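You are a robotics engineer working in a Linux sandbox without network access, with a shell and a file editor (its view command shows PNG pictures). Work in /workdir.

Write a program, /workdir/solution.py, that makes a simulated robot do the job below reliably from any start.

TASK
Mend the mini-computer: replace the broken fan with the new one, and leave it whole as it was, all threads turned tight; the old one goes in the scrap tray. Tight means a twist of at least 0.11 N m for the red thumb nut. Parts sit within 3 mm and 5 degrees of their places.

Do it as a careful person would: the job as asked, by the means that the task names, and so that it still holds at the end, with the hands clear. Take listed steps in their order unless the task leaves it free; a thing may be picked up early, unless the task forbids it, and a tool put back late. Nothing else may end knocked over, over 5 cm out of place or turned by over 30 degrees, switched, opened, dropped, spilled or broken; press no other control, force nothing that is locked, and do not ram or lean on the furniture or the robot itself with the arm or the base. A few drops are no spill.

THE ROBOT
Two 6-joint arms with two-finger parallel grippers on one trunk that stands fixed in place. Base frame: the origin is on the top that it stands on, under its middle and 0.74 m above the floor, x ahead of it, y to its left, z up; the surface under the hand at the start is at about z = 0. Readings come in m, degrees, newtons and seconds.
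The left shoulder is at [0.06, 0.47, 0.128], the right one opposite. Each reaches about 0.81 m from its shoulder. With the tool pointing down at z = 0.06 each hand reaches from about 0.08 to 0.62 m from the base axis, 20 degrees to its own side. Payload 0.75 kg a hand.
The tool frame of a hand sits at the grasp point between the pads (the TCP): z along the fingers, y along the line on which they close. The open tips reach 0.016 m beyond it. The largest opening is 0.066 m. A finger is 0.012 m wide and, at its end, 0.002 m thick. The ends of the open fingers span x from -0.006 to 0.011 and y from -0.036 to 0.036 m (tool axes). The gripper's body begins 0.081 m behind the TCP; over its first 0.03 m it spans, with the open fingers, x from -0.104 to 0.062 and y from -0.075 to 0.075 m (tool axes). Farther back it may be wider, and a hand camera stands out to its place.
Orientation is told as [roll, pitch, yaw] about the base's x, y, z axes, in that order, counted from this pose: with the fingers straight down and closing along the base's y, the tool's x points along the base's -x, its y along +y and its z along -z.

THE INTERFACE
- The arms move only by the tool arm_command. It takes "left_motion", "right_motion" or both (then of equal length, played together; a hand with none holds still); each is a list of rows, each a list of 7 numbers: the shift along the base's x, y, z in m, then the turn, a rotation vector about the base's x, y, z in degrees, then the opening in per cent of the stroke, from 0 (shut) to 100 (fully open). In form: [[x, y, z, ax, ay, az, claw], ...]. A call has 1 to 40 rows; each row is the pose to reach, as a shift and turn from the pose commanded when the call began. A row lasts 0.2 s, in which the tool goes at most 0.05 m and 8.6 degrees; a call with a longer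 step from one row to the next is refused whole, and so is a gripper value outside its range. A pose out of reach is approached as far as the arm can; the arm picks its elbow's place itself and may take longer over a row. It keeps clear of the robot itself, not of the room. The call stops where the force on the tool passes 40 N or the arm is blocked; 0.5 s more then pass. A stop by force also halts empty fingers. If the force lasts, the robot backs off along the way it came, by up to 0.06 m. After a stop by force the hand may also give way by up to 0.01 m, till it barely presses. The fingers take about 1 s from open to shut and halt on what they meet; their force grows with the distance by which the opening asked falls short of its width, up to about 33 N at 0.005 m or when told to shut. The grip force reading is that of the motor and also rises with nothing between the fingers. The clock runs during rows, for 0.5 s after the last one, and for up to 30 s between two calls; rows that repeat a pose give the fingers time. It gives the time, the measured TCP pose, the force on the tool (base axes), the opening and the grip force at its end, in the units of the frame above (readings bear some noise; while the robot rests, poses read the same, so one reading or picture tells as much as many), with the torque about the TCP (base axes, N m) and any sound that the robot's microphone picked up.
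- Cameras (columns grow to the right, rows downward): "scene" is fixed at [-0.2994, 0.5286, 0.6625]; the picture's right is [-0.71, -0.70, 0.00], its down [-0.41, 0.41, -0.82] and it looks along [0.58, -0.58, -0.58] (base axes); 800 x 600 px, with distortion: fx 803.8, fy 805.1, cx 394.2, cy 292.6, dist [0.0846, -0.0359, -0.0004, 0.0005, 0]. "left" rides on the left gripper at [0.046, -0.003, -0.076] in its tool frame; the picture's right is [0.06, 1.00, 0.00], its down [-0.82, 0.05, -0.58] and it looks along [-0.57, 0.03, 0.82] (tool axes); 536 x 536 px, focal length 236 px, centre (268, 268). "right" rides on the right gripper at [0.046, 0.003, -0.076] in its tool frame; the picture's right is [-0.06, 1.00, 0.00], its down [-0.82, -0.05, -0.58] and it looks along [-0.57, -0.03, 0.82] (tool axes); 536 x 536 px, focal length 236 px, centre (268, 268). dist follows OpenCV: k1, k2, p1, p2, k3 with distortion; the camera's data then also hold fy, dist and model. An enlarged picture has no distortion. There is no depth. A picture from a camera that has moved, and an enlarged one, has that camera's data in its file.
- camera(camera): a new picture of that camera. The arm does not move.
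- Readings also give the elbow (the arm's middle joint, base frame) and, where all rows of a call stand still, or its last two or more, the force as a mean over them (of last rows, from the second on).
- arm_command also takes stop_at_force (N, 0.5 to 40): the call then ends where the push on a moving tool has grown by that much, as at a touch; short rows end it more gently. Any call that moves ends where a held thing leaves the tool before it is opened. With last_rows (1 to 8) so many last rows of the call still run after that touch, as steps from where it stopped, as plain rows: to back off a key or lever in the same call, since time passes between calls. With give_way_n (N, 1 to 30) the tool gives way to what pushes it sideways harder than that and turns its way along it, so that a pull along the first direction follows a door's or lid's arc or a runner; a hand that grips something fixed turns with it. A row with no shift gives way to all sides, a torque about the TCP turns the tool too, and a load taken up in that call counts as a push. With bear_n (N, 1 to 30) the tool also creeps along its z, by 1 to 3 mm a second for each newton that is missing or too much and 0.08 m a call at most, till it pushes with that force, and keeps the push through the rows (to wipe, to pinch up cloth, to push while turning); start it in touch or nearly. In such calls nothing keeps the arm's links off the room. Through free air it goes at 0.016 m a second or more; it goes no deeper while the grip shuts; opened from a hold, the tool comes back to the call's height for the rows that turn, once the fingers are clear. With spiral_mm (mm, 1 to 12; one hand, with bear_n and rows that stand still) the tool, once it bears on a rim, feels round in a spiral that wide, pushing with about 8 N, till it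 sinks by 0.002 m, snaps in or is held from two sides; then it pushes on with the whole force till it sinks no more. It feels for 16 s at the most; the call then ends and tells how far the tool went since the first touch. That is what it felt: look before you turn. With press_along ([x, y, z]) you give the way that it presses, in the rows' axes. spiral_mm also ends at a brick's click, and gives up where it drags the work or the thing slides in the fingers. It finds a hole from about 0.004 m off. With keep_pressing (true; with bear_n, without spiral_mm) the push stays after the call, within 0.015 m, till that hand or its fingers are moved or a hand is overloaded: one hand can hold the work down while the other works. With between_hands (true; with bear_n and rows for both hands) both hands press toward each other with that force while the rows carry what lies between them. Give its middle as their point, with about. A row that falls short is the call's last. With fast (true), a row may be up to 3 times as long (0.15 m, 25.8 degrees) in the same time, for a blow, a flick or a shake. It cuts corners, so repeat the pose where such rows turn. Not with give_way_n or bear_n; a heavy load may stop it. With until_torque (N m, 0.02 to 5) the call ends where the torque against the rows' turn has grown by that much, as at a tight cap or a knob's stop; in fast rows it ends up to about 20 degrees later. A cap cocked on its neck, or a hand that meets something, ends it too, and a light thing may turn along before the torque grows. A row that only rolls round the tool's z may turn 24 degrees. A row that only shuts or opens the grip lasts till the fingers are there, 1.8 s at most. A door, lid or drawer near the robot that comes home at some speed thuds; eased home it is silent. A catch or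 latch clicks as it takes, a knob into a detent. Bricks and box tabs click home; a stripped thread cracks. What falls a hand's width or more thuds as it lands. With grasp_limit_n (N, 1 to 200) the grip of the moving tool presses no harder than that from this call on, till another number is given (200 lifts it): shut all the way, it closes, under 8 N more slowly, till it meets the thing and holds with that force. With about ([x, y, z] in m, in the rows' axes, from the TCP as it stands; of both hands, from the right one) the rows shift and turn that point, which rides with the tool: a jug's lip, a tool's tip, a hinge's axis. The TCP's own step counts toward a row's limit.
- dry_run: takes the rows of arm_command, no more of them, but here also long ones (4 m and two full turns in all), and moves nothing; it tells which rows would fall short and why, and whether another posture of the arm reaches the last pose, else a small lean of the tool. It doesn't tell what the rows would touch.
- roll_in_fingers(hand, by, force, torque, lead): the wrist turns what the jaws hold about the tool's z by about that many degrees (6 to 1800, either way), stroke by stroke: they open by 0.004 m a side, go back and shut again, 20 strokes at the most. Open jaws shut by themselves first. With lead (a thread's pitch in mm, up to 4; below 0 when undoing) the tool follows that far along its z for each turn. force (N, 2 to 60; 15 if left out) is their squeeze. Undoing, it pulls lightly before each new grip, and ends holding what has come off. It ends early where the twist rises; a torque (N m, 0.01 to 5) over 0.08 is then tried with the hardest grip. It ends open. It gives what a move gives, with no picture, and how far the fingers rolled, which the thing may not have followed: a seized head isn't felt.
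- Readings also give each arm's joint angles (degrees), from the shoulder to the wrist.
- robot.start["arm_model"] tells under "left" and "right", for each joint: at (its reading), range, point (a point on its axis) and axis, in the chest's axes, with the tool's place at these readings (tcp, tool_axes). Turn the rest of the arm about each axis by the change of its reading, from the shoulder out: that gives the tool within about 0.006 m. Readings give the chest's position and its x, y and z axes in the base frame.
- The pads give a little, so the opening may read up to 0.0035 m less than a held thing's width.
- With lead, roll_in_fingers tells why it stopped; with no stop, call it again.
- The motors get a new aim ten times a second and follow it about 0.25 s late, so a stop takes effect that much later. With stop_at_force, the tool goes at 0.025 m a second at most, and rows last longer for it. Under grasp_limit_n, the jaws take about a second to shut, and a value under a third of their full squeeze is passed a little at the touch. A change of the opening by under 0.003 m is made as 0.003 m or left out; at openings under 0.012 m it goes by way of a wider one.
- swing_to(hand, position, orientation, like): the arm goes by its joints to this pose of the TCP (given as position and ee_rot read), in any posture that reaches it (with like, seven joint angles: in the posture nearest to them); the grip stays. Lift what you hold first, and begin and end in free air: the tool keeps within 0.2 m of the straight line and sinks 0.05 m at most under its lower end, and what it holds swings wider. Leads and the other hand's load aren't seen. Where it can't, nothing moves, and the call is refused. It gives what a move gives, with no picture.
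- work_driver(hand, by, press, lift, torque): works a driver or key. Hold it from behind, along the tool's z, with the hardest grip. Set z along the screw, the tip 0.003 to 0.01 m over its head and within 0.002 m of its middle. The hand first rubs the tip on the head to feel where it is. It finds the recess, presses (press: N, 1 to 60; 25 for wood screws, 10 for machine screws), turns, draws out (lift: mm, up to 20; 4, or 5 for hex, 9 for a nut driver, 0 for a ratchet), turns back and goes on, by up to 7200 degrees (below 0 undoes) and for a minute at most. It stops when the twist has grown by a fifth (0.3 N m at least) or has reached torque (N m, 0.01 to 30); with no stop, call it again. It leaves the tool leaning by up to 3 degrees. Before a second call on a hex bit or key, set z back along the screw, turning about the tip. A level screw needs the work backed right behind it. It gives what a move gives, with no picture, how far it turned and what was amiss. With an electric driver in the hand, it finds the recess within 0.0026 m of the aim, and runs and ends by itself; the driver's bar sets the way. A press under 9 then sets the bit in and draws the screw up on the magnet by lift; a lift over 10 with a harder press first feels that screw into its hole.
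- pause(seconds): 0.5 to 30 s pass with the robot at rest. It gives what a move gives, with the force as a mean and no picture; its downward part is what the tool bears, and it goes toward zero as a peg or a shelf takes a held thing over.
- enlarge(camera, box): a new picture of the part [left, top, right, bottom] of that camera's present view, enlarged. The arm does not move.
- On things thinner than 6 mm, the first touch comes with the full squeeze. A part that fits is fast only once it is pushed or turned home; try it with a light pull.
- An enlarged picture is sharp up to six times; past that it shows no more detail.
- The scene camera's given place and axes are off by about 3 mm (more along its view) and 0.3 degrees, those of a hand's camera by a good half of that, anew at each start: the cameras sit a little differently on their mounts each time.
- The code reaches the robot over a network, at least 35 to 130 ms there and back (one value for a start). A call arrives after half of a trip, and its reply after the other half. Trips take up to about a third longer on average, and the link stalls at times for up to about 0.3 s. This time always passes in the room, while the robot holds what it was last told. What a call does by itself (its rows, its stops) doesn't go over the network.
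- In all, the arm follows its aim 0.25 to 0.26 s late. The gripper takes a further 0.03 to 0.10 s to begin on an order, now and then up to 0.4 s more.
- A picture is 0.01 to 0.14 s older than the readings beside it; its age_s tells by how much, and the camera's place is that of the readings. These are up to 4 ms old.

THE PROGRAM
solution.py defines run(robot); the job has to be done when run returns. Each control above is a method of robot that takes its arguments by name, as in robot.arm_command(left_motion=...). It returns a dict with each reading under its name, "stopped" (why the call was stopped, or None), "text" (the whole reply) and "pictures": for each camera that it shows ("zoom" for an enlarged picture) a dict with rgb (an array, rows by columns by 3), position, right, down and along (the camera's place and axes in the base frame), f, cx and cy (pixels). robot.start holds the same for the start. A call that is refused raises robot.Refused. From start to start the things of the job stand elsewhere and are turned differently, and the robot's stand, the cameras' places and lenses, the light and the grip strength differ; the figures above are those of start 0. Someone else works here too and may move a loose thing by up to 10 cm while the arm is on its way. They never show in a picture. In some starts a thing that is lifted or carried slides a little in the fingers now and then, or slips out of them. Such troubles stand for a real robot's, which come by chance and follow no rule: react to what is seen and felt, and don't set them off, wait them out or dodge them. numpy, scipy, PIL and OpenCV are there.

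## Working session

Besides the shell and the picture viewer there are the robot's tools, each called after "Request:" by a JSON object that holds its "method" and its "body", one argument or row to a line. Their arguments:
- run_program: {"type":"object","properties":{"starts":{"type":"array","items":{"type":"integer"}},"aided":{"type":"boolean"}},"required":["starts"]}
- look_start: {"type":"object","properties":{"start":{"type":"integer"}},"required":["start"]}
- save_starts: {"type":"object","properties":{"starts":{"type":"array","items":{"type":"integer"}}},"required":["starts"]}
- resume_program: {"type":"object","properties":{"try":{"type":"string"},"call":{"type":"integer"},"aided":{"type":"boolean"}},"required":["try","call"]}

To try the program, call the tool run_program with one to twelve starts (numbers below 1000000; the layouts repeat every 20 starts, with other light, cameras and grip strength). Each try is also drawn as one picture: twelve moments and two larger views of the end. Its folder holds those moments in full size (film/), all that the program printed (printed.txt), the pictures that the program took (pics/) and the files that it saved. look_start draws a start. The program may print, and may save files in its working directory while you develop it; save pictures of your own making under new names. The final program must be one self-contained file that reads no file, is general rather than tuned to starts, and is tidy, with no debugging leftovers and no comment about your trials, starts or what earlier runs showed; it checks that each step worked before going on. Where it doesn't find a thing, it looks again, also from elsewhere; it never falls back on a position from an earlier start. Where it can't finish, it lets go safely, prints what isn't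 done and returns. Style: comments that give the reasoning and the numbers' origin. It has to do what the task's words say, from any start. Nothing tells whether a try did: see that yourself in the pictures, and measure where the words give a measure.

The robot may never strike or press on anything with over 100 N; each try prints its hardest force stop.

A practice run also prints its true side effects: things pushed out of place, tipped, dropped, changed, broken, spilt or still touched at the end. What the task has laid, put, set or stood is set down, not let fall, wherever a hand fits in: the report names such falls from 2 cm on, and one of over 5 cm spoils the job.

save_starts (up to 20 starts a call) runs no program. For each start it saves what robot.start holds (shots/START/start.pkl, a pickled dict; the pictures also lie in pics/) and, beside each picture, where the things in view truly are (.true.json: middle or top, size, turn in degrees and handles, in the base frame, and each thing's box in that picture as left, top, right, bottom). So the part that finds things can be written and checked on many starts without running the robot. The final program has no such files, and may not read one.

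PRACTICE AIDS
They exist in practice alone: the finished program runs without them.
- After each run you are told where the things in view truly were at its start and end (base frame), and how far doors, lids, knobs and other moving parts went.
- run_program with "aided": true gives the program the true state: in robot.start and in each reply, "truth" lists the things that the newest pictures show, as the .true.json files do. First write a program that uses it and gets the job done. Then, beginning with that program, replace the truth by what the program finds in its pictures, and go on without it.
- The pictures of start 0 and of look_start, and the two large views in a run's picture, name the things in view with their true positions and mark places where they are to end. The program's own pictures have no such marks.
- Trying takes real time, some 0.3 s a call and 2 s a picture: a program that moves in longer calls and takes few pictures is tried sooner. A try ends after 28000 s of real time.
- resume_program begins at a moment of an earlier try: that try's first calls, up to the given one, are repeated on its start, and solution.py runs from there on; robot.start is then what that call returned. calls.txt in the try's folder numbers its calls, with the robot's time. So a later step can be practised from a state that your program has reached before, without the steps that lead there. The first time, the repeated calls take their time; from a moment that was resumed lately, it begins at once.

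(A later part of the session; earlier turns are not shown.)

```bash
cd /workdir; wc -l src/*; cat src/10_geo.py src/20_vision.py
```

```text
   91 src/10_geo.py
  288 src/20_vision.py
  131 src/25_shapes.py
   45 src/30_kin.py
  136 src/40_arm.py
  181 src/45_eye.py
  225 src/50_bench.py
  178 src/55_look.py
  269 src/60_handling.py
  266 src/70_job.py
 1810 total
import copy
from contextlib import suppress
from functools import partial

import cv2
import numpy as np
from numpy.linalg import inv, norm
from scipy.spatial.transform import Rotation

MM = 0.001
UP = np.array([0.0, 0.0, 1.0])


# ---------------------------------------------------------------- poses (4 x 4; m and degrees)

def pose(position=(0, 0, 0), turn=(0, 0, 0)):
    """The pose with this position and this rotation vector."""
    T = np.eye(4)
    T[:3, :3] = Rotation.from_rotvec(np.array(turn, float), degrees=True).as_matrix()
    T[:3, 3] = position
    return T


def from_axes(axes, position):
    """The pose nearest to three rounded axes."""
    u, _, v = np.linalg.svd(np.array(axes, float).T)
    T = pose(position)
    T[:3, :3] = u @ v
    return T


def flat(x, y, z, yaw):
    return pose((x, y, z), (0, 0, yaw))


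def spun(yaw):
    return flat(0, 0, 0, yaw)


def raised(T, dz):
    return pose((0, 0, dz)) @ T


def drawn_back(T, distance):
    """Tool pose T, drawn back along the fingers."""
    return T @ pose((0, 0, -distance))


def apply(T, points):
    return np.asarray(points) @ T[:3, :3].T + T[:3, 3]


def turn_of(R):
    return Rotation.from_matrix(R[:3, :3]).as_rotvec(degrees=True)


def gap(A, B):
    """The shift and the turn, in base axes, that take pose A to pose B."""
    return np.r_[B[:3, 3] - A[:3, 3], turn_of(B[:3, :3] @ A[:3, :3].T)]


def moved(T, step):
    """The inverse of gap: T after that shift, and that turn about its own origin."""
    out = pose(T[:3, 3] + step[:3], step[3:])
    out[:3, :3] = out[:3, :3] @ T[:3, :3]
    return out


def yaw_of(T):
    return np.degrees(np.arctan2(T[1, 0] - T[0, 1], T[0, 0] + T[1, 1]))


def tilt_of(T):
    return np.degrees(np.arccos(np.clip(T[2, 2], -1, 1)))


def levelled(T, z):
    return flat(T[0, 3], T[1, 3], z, yaw_of(T))


def wrap(angle, period=360.0):
    return (angle + period / 2) % period - period / 2


def apart(A, B):
    return norm(A[:2, 3] - B[:2, 3])


# The tool's axes with the fingers straight down and no yaw.
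FINGERS_DOWN = np.diag([-1.0, 1.0, -1.0, 1.0])


# ---------------------------------------------------------------- fitting shapes to pictures

# How red, green and blue change on crossing an edge outward. Changes are taken as shares of the
# local value, which makes them independent of the light and of the camera's colour cast.
LIGHTER = np.array([1, 1, 1]) / 3
REDDER = np.array([1.0, -0.5, -0.5])
BLUER = np.array([-1.0, 0.0, 1.0])
WARMER = np.array([1.0, 0.0, 0.0])
ANY = np.zeros(3)


class Edges:
    """Points along the edges of a shape, in its own frame.

    out points across the edge, tone says how the colour changes that way, and drop is the height
    of the wall under the edge: where that wall faces the camera, its foot is the outline."""

    def __init__(self, point, out, tone, drop=0.0, along=None):
        self.point, self.out = np.array(point, float), np.array(out, float)
        self.tone = np.broadcast_to(tone, self.point.shape)
        self.drop = np.broadcast_to(drop, len(self.point))
        self.along = np.cross(UP, self.out) if along is None else np.array(along, float)

    def __add__(self, other):
        return Edges(*(np.concatenate([getattr(self, k), getattr(other, k)])
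                       for k in ("point", "out", "tone", "drop", "along")))

    def every(self, n):
        return Edges(self.point[::n], self.out[::n], self.tone[::n], self.drop[::n], self.along[::n])

    def seen_from(self, eye):
        facing = ((eye - self.point) * self.out).sum(1) > 0
        return self.point - (facing * self.drop)[:, None] * UP


def rectangle(half, z, tone, drop=0.0, corner=1.5, n=30):
    """The four sides of a rectangle (mm), without its corners."""
    point, out = [], []
    for o in np.array([[1, 0, 0], [0, 1, 0], [-1, 0, 0], [0, -1, 0]]):
        reach, length = np.broadcast_to(half, 2)[::1 if o[0] else -1]
        s = np.linspace(-1, 1, n)[:, None] * (length - corner)
        point += list(o * reach + s * np.cross(UP, o) + z * UP)
        out += [o] * n
    return Edges(np.array(point) * MM, out, tone, drop * MM)


def circle(radius, z, tone, drop=0.0, at=(0, 0), n=48):
    a = (np.arange(n) + 0.5) * 2 * np.pi / n
    out = np.c_[np.cos(a), np.sin(a), 0 * a]
    return Edges((out * radius + [*at, z]) * MM, out, tone, drop * MM)


# Points on a fan's blades.
BLADES = (circle(13, 8, ANY, n=24) + circle(18, 8, ANY, n=24)).point


class View:
    """A picture with its camera's pose; hidden marks the pixels that the robot itself covers."""

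    def __init__(self, picture, camera_pose=None):
        self.data = picture
        self.pose = self.told_pose(picture) if camera_pose is None else camera_pose
        self.smooth = cv2.GaussianBlur(picture["rgb"].astype(np.float32) + 12, (0, 0), 0.7)
        self.size = np.array(self.smooth.shape[1::-1])
        self.hidden = np.zeros(self.smooth.shape[:2], np.uint8)
        self.focal = np.array([picture["f"], picture.get("fy", picture["f"])])
        self.centre = np.array([picture["cx"], picture["cy"]]) - 0.5
        self.blurred = {}

    @staticmethod
    def told_pose(picture):
        return from_axes([picture[k] for k in ("right", "down", "along")], picture["position"])

    def project(self, points):
        p = (points - self.pose[:3, 3]) @ self.pose[:3, :3]
        x = p[..., :2] / np.maximum(p[..., 2:], 0.004)
        if self.data.get("dist") is not None:
            k1, k2 = self.data["dist"][:2]
            r2 = np.minimum((x ** 2).sum(-1, keepdims=True), 1.0)
            x = x * (1 + k1 * r2 + k2 * r2 ** 2)
        return x * self.focal + self.centre

    def pixel_size(self, point):
        return norm(point - self.pose[:3, 3]) / self.focal[0]

    def hide(self, points, margin=2):
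        """Mark the convex body with these corners as covering what lies behind it."""
        hull = cv2.convexHull(np.round(self.project(points)).astype(np.int32))
        cv2.fillConvexPoly(self.hidden, hull, 1)
        cv2.polylines(self.hidden, [hull], True, 1, 2 * margin + 1)

    def filled(self, gap_width, point):
        """This view with all dark stripes closed that are narrower than gap_width (m) at point."""
        if not gap_width:
            return self
        view, size = copy.copy(self), 2 * int(gap_width / self.pixel_size(point) / 2) + 3
        view.smooth = cv2.morphologyEx(self.smooth, cv2.MORPH_CLOSE,
                                       cv2.getStructuringElement(cv2.MORPH_ELLIPSE, (size, size)))
        view.blurred = {}
        return view

    def index(self, uv):
        """The flat index of the nearest pixels, and whether these show the room."""
        ij = np.round(uv).astype(int)
        inside = ((ij >= 2) & (ij < self.size - 2)).all(-1)
        k = np.where(inside, ij[..., 1] * self.size[0] + ij[..., 0], 0)
        return k, inside & (self.hidden.ravel()[k] == 0)

    def slopes(self, blur):
        """The colour steps to the right and downward, spread over about blur pixels. Gentle
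        slopes, such as the rim of a shadow, are left out."""
        sigma = 1.4 ** round(np.log(np.clip(blur, 0.7, 25)) / np.log(1.4))
        if sigma not in self.blurred:
            du, dv = (cv2.Sobel(np.log(self.smooth), -1, *d) / 8 for d in ((1, 0), (0, 1)))
            steep = (du ** 2 + dv ** 2).mean(-1, keepdims=True)
            keep = steep / (steep + 0.015 ** 2) * (self.hidden[..., None] == 0)
            self.blurred[sigma] = [cv2.GaussianBlur(d * keep, (0, 0), sigma).reshape(-1, 3)
                                   * 2.5 * np.hypot(sigma, 1) for d in (du, dv)]
        return self.blurred[sigma]

    def crossing(self, edges, T):
        """Where the edge points of a shape at T lie, with their directions across and along."""
        points = edges.seen_from(apply(inv(T), self.pose[:3, 3]))
        uv = self.project(apply(T, points))
        along = self.project(apply(T, points + 1e-4 * edges.along)) - uv
        along /= norm(along, axis=1, keepdims=True) + 1e-12
        across = along[:, ::-1] * [1, -1]
        outward = self.project(apply(T, points + 1e-4 * edges.out)) - uv
        return points, uv, across * np.sign((outward * across).sum(1))[:, None], along


def strength(change, tone):
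    """How strongly these colour changes go the expected way."""
    return np.where(tone.any(-1), (change * tone).sum(-1), norm(change, axis=-1) / np.sqrt(3))


def search(view, edges, poses, shifts, blur):
    """Scores (0 to 1) of a shape at each of the poses, shifted by each of the shifts.

    blur (m) is how far off an edge may be and still count. What is hidden scores a little, so
    that a part half behind a finger is still found, but one wholly hidden is not."""
    middle = pose(shifts.mean(0))
    du, dv = view.slopes(blur / view.pixel_size((middle @ poses[0])[:3, 3]))
    scores = []
    for T in poses:
        points, _, across, _ = view.crossing(edges, middle @ T)
        k, seen = view.index(view.project(apply(T, points) + shifts[:, None]))
        s = strength(du[k] * across[:, :1] + dv[k] * across[:, 1:], edges.tone)
        scores.append(np.where(seen, np.maximum(s / (abs(s) + 0.15), -0.3), 0.12).mean(1))
    return np.array(scores)


class Fit:
    """A shape's pose, the share of its visible edge points that lie on edges in the picture,
    the share that is visible, and the pose's covariance (shift and turn in base axes)."""

    def __init__(self, T, match, shown, spread):
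        self.pose, self.match, self.shown, self.spread = T, match, shown, spread

    def worth(self):
        return self.match * min(self.shown, 0.6)


def refine(view, edges, T, reach, doubt, start=None):
    """Pull a shape at about T onto the edges in the picture.

    reach (m) is how far to look for them at first; doubt holds the six standard deviations of T
    (m, degrees), which keep what the picture can't tell where it was."""
    prior, start = np.diag(1 / np.square(doubt)), T if start is None else start
    unit = np.array([1e-5] * 3 + [1e-2] * 3)
    span = float(np.clip(reach / view.pixel_size(T[:3, 3]), 3, 40))
    for span in [span * 0.55 ** i for i in range(8) if span * 0.55 ** i > 2.6] + [2.5, 2.0]:
        points, uv, across, along = view.crossing(edges, T)
        steps = np.arange(-np.ceil(span) - 1.5, np.ceil(span) + 1.6, 0.5)
        line = uv[:, None] + steps[:, None] * across[:, None]
        profile = np.mean([cv2.remap(view.smooth, (line + k * along[:, None]).astype(np.float32), None,
                                     cv2.INTER_LINEAR, borderMode=cv2.BORDER_REPLICATE)
                           for k in (-1.5, 0, 1.5)], axis=0)
        change = (profile[:, 4:] - profile[:, :-4]) / profile.mean(1, keepdims=True)
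        s = strength(change, edges.tone[:, None])
        steps = steps[2:-2]
        peak = (s[:, 1:-1] >= s[:, :-2]) & (s[:, 1:-1] >= s[:, 2:]) & (s[:, 1:-1] > 0.04)
        rank = peak * np.sqrt(abs(s[:, 1:-1])) * np.exp(-0.5 * (steps[1:-1] / span) ** 2)
        row, i = np.arange(len(uv)), rank.argmax(1) + 1
        a, b, c = s[row, i - 1], s[row, i], s[row, i + 1]
        offset = steps[i] + 0.25 * (a - c) / np.minimum(a - 2 * b + c, -1e-6) * peak.any(1)
        found = uv + offset[:, None] * across
        seen = view.index(uv)[1]
        good = seen & view.index(found)[1] & peak.any(1)

        def miss(T):
            return ((view.project(apply(T, points)) - found) * across).sum(1)

        for k in range(5):
            r = miss(T)
            J = np.array([miss(moved(T, d)) - r for d in np.diag(unit)]).T / unit
            scale = max(0.6, span * 0.6 ** (k + 1))
            w = good / (1 + (r / scale) ** 2) ** 2 / scale ** 2
            information = J.T @ (J * w[:, None]) + prior
            T = moved(T, -np.linalg.solve(information, J.T @ (w * r) + prior @ gap(start, T)))
    on_edge = good & (abs(miss(T)) < max(0.8, 0.25 * MM / view.pixel_size(T[:3, 3])))
    refine.last = on_edge, seen
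    return Fit(T, on_edge.sum() / max(seen.sum(), 1), seen.mean(), inv(information))


def fit_shape(view, shape, T, reach, doubt, start=None):
    """refine with all of a shape's edges. The two fans differ mainly in the colour of their blades."""
    fit = refine(view, shape.edges, T, reach, doubt, start)
    if shape.blue is not None:
        k, seen = view.index(view.project(apply(fit.pose, BLADES)))
        red, _, blue = view.smooth.reshape(-1, 3)[k[seen]].T
        if seen.any() and (np.median((blue - red) / (blue + red)) > 0.16) != shape.blue:
            fit.match /= 2
    return fit


def sweep(view, shape, poses, radius, step, each):
    """The best places for a shape's outline in any of the poses, shifted by up to radius.

    Perspective changes its look from place to place, so a wide search goes tile by tile; each
    tile gives so many places. They come as (score, pose), the best first."""
    cells = int(radius / step + 0.5)
    grid = np.mgrid[-cells:cells + 1, -cells:cells + 1, 0:1].reshape(3, -1).T
    grid = grid[norm(grid, axis=1) <= cells + 0.5]
    grid = grid[view.index(view.project(poses[0][:3, 3] + grid * step))[1] | (cells < 20)]
    tiles, axes, found = np.round(grid / 21), np.array(poses)[:, :3, :3], []
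    for tile in np.unique(tiles, axis=0):
        shifts = grid[(tiles == tile).all(1)] * step
        scores = search(view, shape.outline.every(2), poses, shifts, 0.7 * step)
        for _ in range(each):
            i, j = np.unravel_index(scores.argmax(), scores.shape)
            found.append((scores[i, j], pose(shifts[j]) @ poses[i]))
            alike = (axes * axes[i]).sum((1, 2)) > 1 + 2 * np.cos(np.radians(30))
            scores[np.ix_(alike, norm(shifts - shifts[j], axis=1) < 2.5 * step)] = -1
    return sorted(found, key=lambda f: -f[0])


def locate(view, shape, guess, doubt):
    """The best fit of a shape within three times doubt (as in refine) of the guess."""
    radius, swing = 3 * max(doubt[:2]), min(3 * doubt[5], shape.period / 2)
    step = np.clip(radius / 40, shape.grain, 1.7 * shape.grain)
    yaws = np.linspace(-swing, swing, 2 * int(swing / np.degrees(step / shape.radius) + 0.5) + 1)
    coarse = view.filled(shape.stripes, guess[:3, 3])
    found = sweep(coarse, shape, [guess @ spun(a) for a in yaws], radius, step, 2)
    fits = [fit_shape(view, shape, guess, 0.6 * MM, doubt)] if radius < 0.03 else []
    for score, T in found[:6]:
        for reach in (1.5 * step + doubt[2], 0.7 * step) * int(score > 0.7 * found[0][0]):
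            rough = refine(coarse, shape.outline, T, reach, doubt)
            fits.append(fit_shape(view, shape, rough.pose, 0.6 * MM, doubt, T))
    best = max(fits or [Fit(guess, 0.0, 0.0, np.eye(6))], key=Fit.worth)
    # A fit may have caught only some of its edges. Its neighbours are tried: nearer or farther,
    # aside, tilted and turned.
    sight = best.pose[:3, 3] - view.pose[:3, 3]
    hops = np.diag(np.minimum(1.5 * np.array(doubt), [1.5 * MM, 1.5 * MM, 3 * MM, 3, 3, 4]))
    hops[2, :2] = sight[:2] / sight[2] * hops[2, 2]
    for _ in range(3):
        if best.match > 0.9 or best.match < 0.15:
            break
        start = moved(best.pose, np.r_[0, 0, gap(best.pose, guess)[2:5], 0])
        hop = max((fit_shape(view, shape, moved(best.pose, h), 1.5 * MM, doubt, start)
                   for h in (*hops, *-hops)), key=Fit.worth)
        if hop.worth() < 1.03 * best.worth():
            break
        best = hop
    return best


def locate_askew(view, shape, point, radius):
    """The best fit of a shape that lies at any slant within radius of point, with its face
    toward the camera."""
    sight = view.pose[:3, 3] - point
    facing = pose(point, np.cross(UP, sight) * np.degrees(np.arccos(sight[2] / norm(sight))) / norm(sight[:2]))
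    # From each pose to the next, the outline changes by about a tenth of its radius.
    step = max(shape.radius / 10, 2 * MM)
    slants = [spun(way) @ pose(turn=(slant, 0, 0)) @ spun(-way)
              for slant, n in ((0, 1), (22, 6), (38, 10), (51, 14), (62, 16)) for way in np.arange(n) * 360 / n]
    poses = [facing @ pose((0, 0, nearer * norm(sight))) @ slant @ spun(yaw) @ pose((0, 0, -shape.top))
             for nearer in (0, -0.1, 0.1) for slant in slants for yaw in np.arange(0, shape.period or 1, 10)]
    coarse, doubt = view.filled(shape.stripes, point), [step, step, 0.015, 10, 10, 8]
    fits = []
    for _, T in sweep(coarse, shape, poses, radius, step, 8)[:30]:
        for reach in (2 * step, step):
            rough = refine(coarse, shape.outline, T, reach, doubt)
            fits.append(fit_shape(view, shape, rough.pose, 1.5 * MM, doubt))
    fits = sorted(fits, key=Fit.worth)[-4:]
    return max(fits + [locate(view, shape, fit.pose, [2 * MM, 2 * MM, 5 * MM, 4, 4, 3]) for fit in fits],
               key=Fit.worth)
```

```bash
cd /workdir; cat src/25_shapes.py src/30_kin.py
```

```text
# ---------------------------------------------------------------- the shapes (mm)

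# The largest opening, and how far the finger tips reach beyond the TCP.
STROKE, TIPS = 66 * MM, 16 * MM


def finger_edges(width):
    """The outline of both fingers as their own camera sees them, in tool axes."""
    near_tip, far_tip = np.array([8.55, -0.09, 16.2]), np.array([-1.5, 0.07, 15.5])
    back, front = np.array([12.55, -12.6, -6.75]), np.array([-17.1, -4.33, -26.75])
    point, out, along = [], [], []
    for side in np.array([[1, 1, 1], [1, -1, 1]]):
        for a, b, o, t in ((near_tip, back, (1, 0, 1), np.linspace(0.06, 0.8, 20)),
                           (near_tip, far_tip, (0, 1, 0.3), np.linspace(0.2, 0.8, 8)),
                           (far_tip, front, (0, 1, 0), np.linspace(0.05, 0.95, 30))):
            point += list(((a + t[:, None] * (b - a)) * MM - [0, width / 2, 0]) * side)
            out += [o * side] * len(t)
            along += [(b - a) * side / norm(b - a)] * len(t)
    return Edges(point, out, LIGHTER, along=along)


def finger_bodies(width):
    """Corner points of two convex bodies that cover the fingers in their own camera's picture."""
    corners = np.array([[8.6, 0, 16.2], [-1.5, 0, 15.5], [14, -12.6, -6.8], [14, -80, -6.8],
                        [-25, -6.5, -48], [-25, -80, -48]]) * MM - [0, width / 2, 0]
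    return [corners, corners * [1, -1, 1]]


def finger_points(width):
    """Points on the fingers, in tool axes. They are wedges that end 2 mm thick."""
    return np.array([(x, side * (width / 2 / MM + y), 16 - back)
                     for back in (0, 4, 8, 12, 17, 23, 30, 38, 48, 60) for side in (-1, 1)
                     for x in (-3 - 0.37 * back, 3, 10) for y in (0, 2 + 0.5 * back)]) * MM


# Points on the gripper's body, on its camera and on the wrist, in tool axes.
HAND_POINTS = np.array(
    [(x, y, z) for x in (-104, -65, -20, 20, 62) for y in (-70, -25, 25, 70) for z in (-81, -111)]
    + [(70, y, -70) for y in (-25, 25)]
    + [(x, y, z) for x in (-45, 45) for y in (-45, 45) for z in (-160, -220)]) * MM


class Shape:
    """What a thing looks like from one side. Its origin is the middle of its other side.

    outline is searched for and detail only helps the last fit. period (degrees) is the turn after
    which it looks the same, 0 if it is round. half and height give a box round it, and blocks, as
    (x, y, half length, half width, top), a closer model. sure is the match from which a fit needs
    no second thought. A patch of stripes is searched for by its outline, with the gaps closed, or
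    the fit would lock on to the wrong stripe. grip holds the width between the pads, the finger
    tips' height and how far off its middle the thing can be taken."""

    def __init__(self, outline, detail, period, half, height, sure,
                 blocks=None, striped=None, blue=None, grip=(0, 0, 0)):
        self.outline = outline + striped if striped else outline
        self.edges = outline + detail if detail else outline
        self.period, self.sure, self.blue = period, sure, blue
        self.stripes = 4.5 * MM if striped else 0
        self.width, self.tips, self.play = np.array(grip) * MM
        self.blocks = np.array(blocks or [(0, 0, *np.broadcast_to(half, 2), height)]) * MM
        self.top = self.blocks[:, 4].max()
        corners = np.array([[1, 1], [1, -1], [-1, -1], [-1, 1]]) * half
        if not period:
            corners = circle(half, 0, ANY, n=12).point[:, :2] / MM
        self.radius = norm(corners[0]) * MM
        self.body = np.array([[*c, z] for c in corners for z in (0, height)]) * MM
        self.cloud = np.mgrid[-1:1:4j, -1:1:4j, 0:1:2j].reshape(3, -1).T * self.body.max(0)
        self.grain = np.clip(self.radius / 14, 2 * MM, 4 * MM)


def walls(x, y, top):
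    """The blocks of four walls, 3 mm thick, with these outer half sizes."""
    return [block for side in (-1, 1) for block in
            ((side * (x - 1.5), 0, 1.5, y, top), (0, side * (y - 1.5), x, 1.5, top))]


def grille():
    """The lid's eleven bright bars, 1.8 mm wide and 4.5 mm apart, in a ring of 25 mm radius."""
    point, out = [], []
    for x in np.arange(-5, 6) * 4.5:
        half = np.sqrt(25 ** 2 - x ** 2)
        for side in (-1, 1):
            point += [(x + side * 0.9, y * half, 16.8) for y in (-0.6, 0.6)]
            point += [(x, side * half, 17)]
            out += [(side, 0, 0)] * 2 + [(x / 25, side * half / 25, 0)]
    return Edges(np.array(point) * MM, out, -LIGHTER)


def fan_shape(label_tone, blue):
    """A fan is known by its hub's label and its four screw holes, whatever it lies on. The
    finger tips stay 7 mm up, since its seat in the case has a rim."""
    outline = rectangle(25, 12, ANY, corner=5, n=8) + circle(8.2, 12, label_tone, n=32)
    holes = [circle(1.65, 12, LIGHTER, at=(x, y), n=8) for x in (-20.3, 20.3) for y in (-20.3, 20.3)]
    return Shape(sum(holes, outline), circle(23.4, 12, ANY, n=32), 90, 25, 12, 0.55,
                 blue=blue, grip=(50, 7, 12))


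def far_fan_shape(label_tone, blue):
    """From afar a fan's holes don't show."""
    outline = rectangle(25, 12, LIGHTER, drop=12, corner=5, n=16) + circle(8.2, 12, label_tone, n=24)
    return Shape(outline, circle(23.4, 12, ANY, n=24), 90, 25, 12, 0.6, blue=blue)


STUDS = [(58, 58), (-58, -58)]
# A nut rises by this much, in turns of 0.8 mm, before it is off its thread.
THREAD, PITCH = 5 * MM, 0.8 * MM
STUD_SHAPE = Shape(circle(2.5, 7.2, -LIGHTER, drop=7.2, n=24), None, 0, 2.5, 8, 0.5)
NUT_SHAPE = Shape(circle(8.7, 13.2, -REDDER, drop=13.2, n=32) + circle(2.8, 14, WARMER, n=16),
                  circle(8.2, 14, ANY, n=32), 0, 9, 14, 0.45, grip=(17.5, 2.5, 0))
CASE_SHAPE = Shape(
    rectangle(67, 42, LIGHTER - BLUER / 4),
    sum((circle(5.9, 42, -LIGHTER, at=stud, n=16) for stud in STUDS), rectangle(70, 42, ANY, n=16)),
    180, 70, 53, 0.65,
    blocks=[(0, 0, 70, 70, 11), (0, 0, 28, 28, 27.5), *walls(70, 70, 42),
            *[(*stud, half, half, top) for stud in STUDS for half, top in ((6, 42), (2.5, 53))]])
# The lid is taken by the round boss in its middle, and the duct by the ring on its square foot.
LID_EDGES = rectangle(70, 3, LIGHTER - BLUER / 2, drop=3)
LID_SHAPE = Shape(LID_EDGES, grille(), 180, 70, 3, 0.75, striped=circle(24.5, 17, -LIGHTER, n=64),
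                  blocks=[(0, 0, 70, 70, 3), (0, 0, 25, 25, 17)], grip=(56, 6.5, 0))
DUCT_SHAPE = Shape(rectangle(27.5, 5.5, ANY, drop=5.5, n=16) + circle(21, 17, LIGHTER, n=32),
                   circle(23.7, 17, -LIGHTER, n=24), 90, 27.5, 17, 0.55, grip=(47.4, 8, 0))
# From afar only the nuts tell which of the lid's diagonals is which.
SHUT_SHAPE = Shape(sum((circle(8.6, 16.2, -REDDER, drop=13.2, at=stud, n=24) for stud in STUDS),
                       LID_EDGES), None, 180, 70, 3, 0.75)
NEW_FAN_SHAPE, FAR_NEW_FAN_SHAPE = fan_shape(BLUER, True), far_fan_shape(BLUER, True)
OLD_FAN_SHAPE, FAR_OLD_FAN_SHAPE = fan_shape(-LIGHTER, False), far_fan_shape(-LIGHTER, False)
TRAY_FLOOR = 4 * MM
TRAY_SHAPE = Shape(rectangle((54.5, 47), 26, -REDDER, drop=21.5, corner=12), None,
                   180, (55, 47.5), 26, 0.8, blocks=[(0, 0, 55, 47.5, 4), *walls(55, 47.5, 26)])


# ---------------------------------------------------------------- the arms' kinematics

class Chain:
    """An arm's six joints (the model's third is fixed); angles in degrees."""

    def __init__(self, model, chest):
        self.used = [i for i, (low, high) in enumerate(model["range"]) if high > low]
        self.at, self.range = (np.array(model[k], float)[self.used] for k in ("at", "range"))
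        self.axis = np.array(model["axis"], float)[self.used]
        self.axis /= norm(self.axis, axis=1, keepdims=True)
        self.point = np.array(model["point"])[self.used] + chest
        self.tool = from_axes(model["tool_axes"], np.array(model["tcp"]) + chest)

    def frames(self, q):
        """The tool's pose, and each joint's axis and a point on it."""
        T, axes, points = np.eye(4), [], []
        turns = Rotation.from_rotvec(self.axis * (q - self.at)[:, None], degrees=True).as_matrix()
        for R, axis, point in zip(turns, self.axis, self.point):
            axes.append(T[:3, :3] @ axis)
            points.append(apply(T, point))
            step = np.eye(4)
            step[:3, :3], step[:3, 3] = R, point - R @ point
            T = T @ step
        return T @ self.tool, np.array(axes), np.array(points)

    def forward(self, q):
        return self.frames(q)[0]

    def jacobian(self, q):
        """The tool's shift (m) and turn (degrees) for one degree of each joint."""
        T, axes, points = self.frames(q)
        return np.vstack([np.radians(np.cross(axes, T[:3, 3] - points)).T, axes.T])

    def inverse(self, T, q):
        """The angles nearest to q that give pose T, or None. The roll may lie outside its range."""
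        for _ in range(60):
            step = gap(self.forward(q), T)
            if norm(step[:3]) < 1e-6 and norm(step[3:]) < 1e-3:
                return q
            step = np.linalg.lstsq(self.jacobian(q), step, rcond=1e-9)[0]
            q = q + step * min(1, 20 / abs(step).max())
            q = np.r_[np.clip(q[:5], *self.range[:5].T), wrap(q[5])]
        return None
```

```bash
cd /workdir; cat src/40_arm.py src/45_eye.py
```

```text
# ---------------------------------------------------------------- moving an arm

class Mishap(Exception):
    """A step didn't work, but may be tried again."""


class Link:
    """The robot with its latest readings and the sounds so far."""

    def __init__(self, robot):
        self.robot, self.reading, self.heard = robot, dict(robot.start), ""

    def call(self, control, **arguments):
        reply = getattr(self.robot, control)(**arguments)
        self.reading.update(reply)
        self.heard += str(reply.get("heard") or "")
        return reply


# How far each joint trails its aim through friction, in degrees; refined while the arm moves.
FRICTION = np.array([0.15, 0.8, 0.4, 0.17, 0.17, 0.15])
# Any move also ends about 0.5 mm and 0.15 degrees off by chance; this is as much for each joint.
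SCATTER = np.array([0.1, 0.14, 0.2, 0.16, 0.2, 0.15])


class Mover:
    """Brings an arm's read pose to where it is wanted.

    A joint comes to rest short of its aim by its sag under gravity plus its friction against the
    way it came. Both are estimated after each free move, and the next aim leads by as much."""

    def __init__(self, link, side):
        self.link, self.side = link, side
        self.chain = Chain(link.reading["arm_model"][side], np.array(link.reading["chest position"]))
        self.lag = np.c_[np.zeros(6), FRICTION]
        self.lag_spread = np.array([np.diag([1.0, (0.3 * f) ** 2]) for f in FRICTION])
        self.command = pose(self.value("position")) @ FINGERS_DOWN
        self.command_known = False
        self.opening = STROKE

    def value(self, name):
        return self.link.reading[f"{self.side}_{name}"]

    @property
    def read(self):
        T = pose(self.value("position"))
        T[:3, :3] = Rotation.from_euler("xyz", self.value("ee_rot"), degrees=True).as_matrix()
        return T @ FINGERS_DOWN

    @property
    def joints(self):
        told = np.array(self.value("joint angles"), float)[self.chain.used]
        exact = self.chain.inverse(self.read, told)
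        return told if exact is None else exact

    def send(self, poses, **options):
        """Command these poses, one to a row, in as few calls as may be. Gives the last reply."""
        while True:
            # A rotation vector from the call's first pose is only unique below half a turn.
            rows = []
            for T in poses[:40]:
                step = gap(self.command, T)
                if norm(step[3:]) > 165:
                    break
                rows.append([*step.tolist(), float(100 * self.opening / STROKE)])
            reply = self.link.call("arm_command", **{f"{self.side}_motion": rows}, **options)
            if reply["stopped"]:
                self.command = self.chain.forward(self.joints + self.lag[:, 0])
                self.command_known = False
                self.lag_spread[:, 0, 0] += 0.3
                return reply
            self.command, poses = poses[len(rows) - 1], poses[len(rows):]
            if not poses:
                return reply

    def drive(self, q, step=0.03, free=True, **options):
        """Move the joints evenly to q, with the tool going about step (m) in a row."""
        start = self.joints
        way = np.sign(q - start) * (abs(q - start) > 0.3 * SCATTER)
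        lead = self.lag[:, 0] + way * self.lag[:, 1]
        length = norm(gap(self.chain.forward(start), self.chain.forward(q))[:3])
        poses = [self.command]
        for share in np.linspace(0, 1, 2 + int(max(length / step, abs(q - start).max() / 7)))[1:]:
            last = poses[-1]
            leg = gap(last, self.chain.forward(start + share * (q - start) + lead))
            rows = 1 + int(max(norm(leg[:3]) / 0.048, norm(leg[3:]) / 8.4))
            poses += [moved(last, leg * (k + 1) / rows) for k in range(rows)]
        reply = self.send(poses[1:], **options)
        if free and not reply["stopped"]:
            self.learn(start, way, q + lead)
        return reply

    def learn(self, start, way, aim):
        """One Kalman step on each joint's sag and friction."""
        now = self.joints
        travel = abs(now - start)
        for j in range(6):
            came = way[j] or np.sign(now[j] - start[j]) * (travel[j] > 0.15)
            # The load on the joints changes with the whole posture.
            drift = min(1.0, 0.03 + 0.025 * travel[1:5].max() + 0.002 * travel[5]) * FRICTION[j]
            self.lag_spread[j] += np.diag([drift + 0.01, 0.2 * drift]) ** 2
            if came:
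                h, P = np.array([1.0, came]), self.lag_spread[j]
                gain = P @ h / (h @ P @ h + SCATTER[j] ** 2)
                self.lag[j] += gain * (aim[j] - now[j] - h @ self.lag[j])
                self.lag_spread[j] = P - np.outer(gain, h @ P)
        self.lag[:, 1] = np.clip(self.lag[:, 1], 0.6 * FRICTION, 1.6 * FRICTION)

    def get_in_step(self):
        """After a stop the commanded pose is only roughly known; a swing on the spot sets it."""
        if not self.command_known:
            T = self.chain.forward(self.joints + self.lag[:, 0])
            angles = Rotation.from_matrix((T @ FINGERS_DOWN)[:3, :3]).as_euler("xyz", degrees=True)
            try:
                self.link.call("swing_to", hand=self.side, position=T[:3, 3].tolist(),
                               orientation=angles.tolist(), like=list(self.value("joint angles")))
            except self.link.robot.Refused:
                return
            self.command, self.command_known = T, True
            self.lag_spread[:, 0, 0] += 0.3

    def relax(self):
        """Aim each joint at where it is, so that none is on the point of slipping."""
        return self.drive(self.joints, free=False)

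    def roll(self, angle, pace=23.0, **options):
        """Turn the last joint alone, anticlockwise as seen from above."""
        rows = 1 + int(abs(angle) / pace)
        return self.send([self.command @ spun(-angle * (k + 1) / rows) for k in range(rows)], **options)

    def set_fingers(self, opening, **options):
        self.opening = min(opening, STROKE)
        self.send([self.command], **options)
        return self.value("grip_width")


# The part of a hand camera's picture that holds the finger tips and what lies between them.
CLOSE_UP = [118, 30, 418, 330]
# The wrist is 0.2 m behind the TCP, and the arm is straight when it is 0.605 m from the shoulder.
WRIST, STRETCH = 0.2, 0.598
# So this is how far out an arm can work on the case with its fingers straight down.
REACH = 0.57
# The roll joint ends at 175 degrees.
ROLL = 165


class ArmError:
    """What was measured at one place: the tool's true height and tilt (about and across the arm's
    line) less the read ones, with the doubt in both."""

    def __init__(self, place, value, height_doubt, tilt_doubt):
        self.place, self.value = place, value
        self.height_doubt, self.tilt_doubt = height_doubt, tilt_doubt

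    def way_to(self, T):
        """How far the TCP and the wrist have to go from this place to T."""
        change = T - self.place
        return norm([apart(self.place, T), 0.5 * change[2, 3], WRIST * norm(change[:3, 2])])


class Arm(Mover):
    """An arm that corrects its read pose by what its own camera sees.

    The tool truly lies some millimetres and degrees from where it is read, by an error that
    changes little within one work place. Its sideways part cancels, because each thing is seen by
    the hand that takes it. Its height and tilt are measured on things that rest level."""

    def __init__(self, link, side):
        super().__init__(link, side)
        self.shoulder = pose(self.chain.point[0] * [1, 1, 0])
        self.home = flat(0.30, 0.9 * self.shoulder[1, 3], 0.25, 0) @ FINGERS_DOWN
        # grip is the load's pose in the tool frame.
        self.load, self.grip, self.grip_seen = None, np.eye(4), False
        self.error = ArmError(self.read, np.zeros(3), 4 * MM, 2.5)
        self.errors = [self.error]
        # The camera sits a little differently on its mount each time; the fingers show how.
        picture = link.reading["pictures"][side]
        self.told_mount = inv(self.read) @ View.told_pose(picture)
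        fingers = refine(View(picture, self.told_mount), finger_edges(self.value("grip_width")),
                         np.eye(4), 6 * MM, [2 * MM] * 3 + [0.2] * 3)
        self.mount = inv(fingers.pose) @ self.told_mount

    def error_axes(self, T):
        """Turns an error's value into a step for moved."""
        out = (T[:3, 3] - self.shoulder[:3, 3]) * [1, 1, 0] / apart(T, self.shoulder)
        return np.array([[*UP, 0, 0, 0], [0, 0, 0, *out], [0, 0, 0, *np.cross(UP, out)]]).T

    def corrected(self, T, sign=1):
        return moved(T, sign * self.error_axes(T) @ self.error.value)

    @property
    def tool(self):
        return self.corrected(self.read)

    def recall_error(self, T):
        self.error = min(self.errors, key=lambda error: error.way_to(T))

    def reaches(self, T, margin=0.0):
        return 0.2 < apart(T, self.shoulder) < REACH - margin

    def within(self, T, reach):
        """T, drawn in toward the shoulder if it lies beyond this reach."""
        inward = (self.shoulder - T)[:3, 3] * [1, 1, 0]
        return pose(inward * max(1 - reach / norm(inward), 0)) @ T

    def stretch(self, T):
        return norm(drawn_back(self.corrected(T, -1), WRIST)[:3, 3] - self.chain.point[1])

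    def solve(self, T):
        """The joint angles for tool pose T, or None."""
        if self.stretch(T) > STRETCH:
            return None
        q = self.chain.inverse(self.corrected(T, -1), self.joints)
        return q if q is not None and abs(q[5]) < ROLL + 8 else None

    def solve_leaning(self, T):
        """As solve, with the fingers leaning outward by as much as the arm's reach calls for."""
        for lean in (*range(6), *range(6, 46, 3)):
            q = self.solve(moved(T, -lean * self.error_axes(T)[:, 2]))
            if q is not None:
                return q
        raise Mishap(f"a pose is out of the {self.side} arm's reach")

    def go(self, T, **options):
        return self.drive(self.solve_leaning(T), **options)

    def send(self, poses, **options):
        start = self.tool
        reply = super().send(poses, **options)
        if self.load and self.value("grip_width") < 0.6 * self.load.shape.width:
            # The arm stops a quarter of a second late, so the part lies back along its way.
            part, self.load = self.load, None
            back = (start - self.tool)[:3, 3]
            back *= min(1, 0.045 / (norm(back) + MM))
            part.lay(levelled(pose(back) @ self.tool @ self.grip, 0))
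            raise Missing(part, "slipped out of the fingers")
        if reply["stopped"] and "until_torque" not in options:
            raise Mishap(f"the {self.side} arm was stopped ({reply['stopped']})")
        return reply

    def settle(self, T, tolerance, lever=0.03, height=MM):
        """Go to T, anew till nothing within lever of the TCP is off sideways by over tolerance.
        Each try comes from behind, so that the joints' friction acts the same way each time."""
        for _ in range(6):
            miss = gap(np.eye(4), inv(T) @ self.tool)
            sideways = np.hypot(norm(miss[:2]), np.radians(miss[5]) * lever)
            if sideways < tolerance and abs(miss[2]) < height and norm(miss[3:]) < 1.2:
                break
            if miss[2] > -4 * MM:
                self.go(drawn_back(T, 6 * MM), step=0.01)
            self.go(T, step=0.01)

    def lower(self, T, above, below, up=UP):
        """Lower the tool in steps from above over T until it touches something, to below under T
        at the most. Gives how far over T it stands.

        The arm gives 1 mm for 2 to 4 N, so a touch shows as a growing force or as a shortfall."""
        idle = None
        for height in np.arange(above, -below - 2.9 * MM, -3 * MM):
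            self.go(pose(height * up) @ T, free=False)
            over, push = (self.tool - T)[:3, 3] @ up, self.value("ft_force") @ up
            idle = push if idle is None else idle
            if over - height > 3.5 * MM or (over - height > 1.5 * MM and push - idle > 4):
                break
        return over

    def view(self, box=None):
        """A picture from where the hand is, with the fingers marked as hiding the room."""
        reply = (self.link.call("enlarge", camera=self.side, box=box) if box
                 else self.link.call("camera", camera=self.side))
        picture, = reply["pictures"].values()
        tool = self.corrected(View.told_pose(picture) @ inv(self.told_mount))
        view = View(picture, tool @ self.mount)
        for body in finger_bodies(self.value("grip_width")):
            view.hide(apply(tool, body))
        if self.load:
            self.inspect_load(view, tool)
        return view

    def inspect_load(self, view, tool):
        """Measure how the load sits in the fingers, and mark it as hiding the room."""
        shape, fits = self.load.shape, []
        for slack in (1, 4, 10):
            doubt = [min(slack, 5) * MM] * 3 + [0.7 * slack] * 3
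            fits.append(locate(view, shape, tool @ self.grip, np.array(doubt)))
            if fits[-1].match > shape.sure:
                break
        # A wider search has to do clearly better, since it has more to go wrong on.
        fit = fits[np.argmax([fit.match * 0.93 ** i for i, fit in enumerate(fits)])]
        self.grip_seen = fit.match > 0.65 * shape.sure
        if self.grip_seen:
            self.grip = inv(tool) @ fit.pose
        view.hide(apply(tool @ self.grip, shape.body))

    def doubt(self, T, shift, turn):
        """The doubt in a thing at T as this hand sees it. The error changes by about 1 mm and
        0.3 degrees for each 50 mm that the hand has gone since it was measured."""
        way = self.error.way_to(self.read)
        tilt = np.hypot(self.error.tilt_doubt, 6 * way)
        height = norm([self.error.height_doubt, 0.02 * way, np.radians(tilt) * apart(T, self.read)])
        return np.array([shift, shift, height, tilt, tilt, turn])

    def level_by(self, view, fit, height, tilt=True):
        """Correct the arm's error and the view so that the fitted thing lies at its height and,
        with tilt, level. Gives the thing's pose."""
        tool, spread = view.pose @ inv(self.mount), np.sqrt(np.diag(fit.spread))
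        step = np.r_[0, 0, 0, np.degrees(np.cross(fit.pose[:3, 2], UP)) * tilt]
        step[2] = height - (moved(tool, step) @ inv(tool) @ fit.pose)[2, 3]
        view.pose = moved(tool, step) @ self.mount
        tilt_doubt = max(*spread[3:5], 0.3) if tilt else self.doubt(tool, 0, 0)[3]
        height_doubt = max(spread[2], 0.5 * MM, np.radians(tilt_doubt) * apart(tool, fit.pose))
        value = self.error.value + step @ self.error_axes(tool)
        self.error = ArmError(tool, value, height_doubt, tilt_doubt)
        self.errors = [e for e in self.errors if e.way_to(tool) > 0.04] + [self.error]
        return levelled(moved(tool, step) @ inv(tool) @ fit.pose, height)
```

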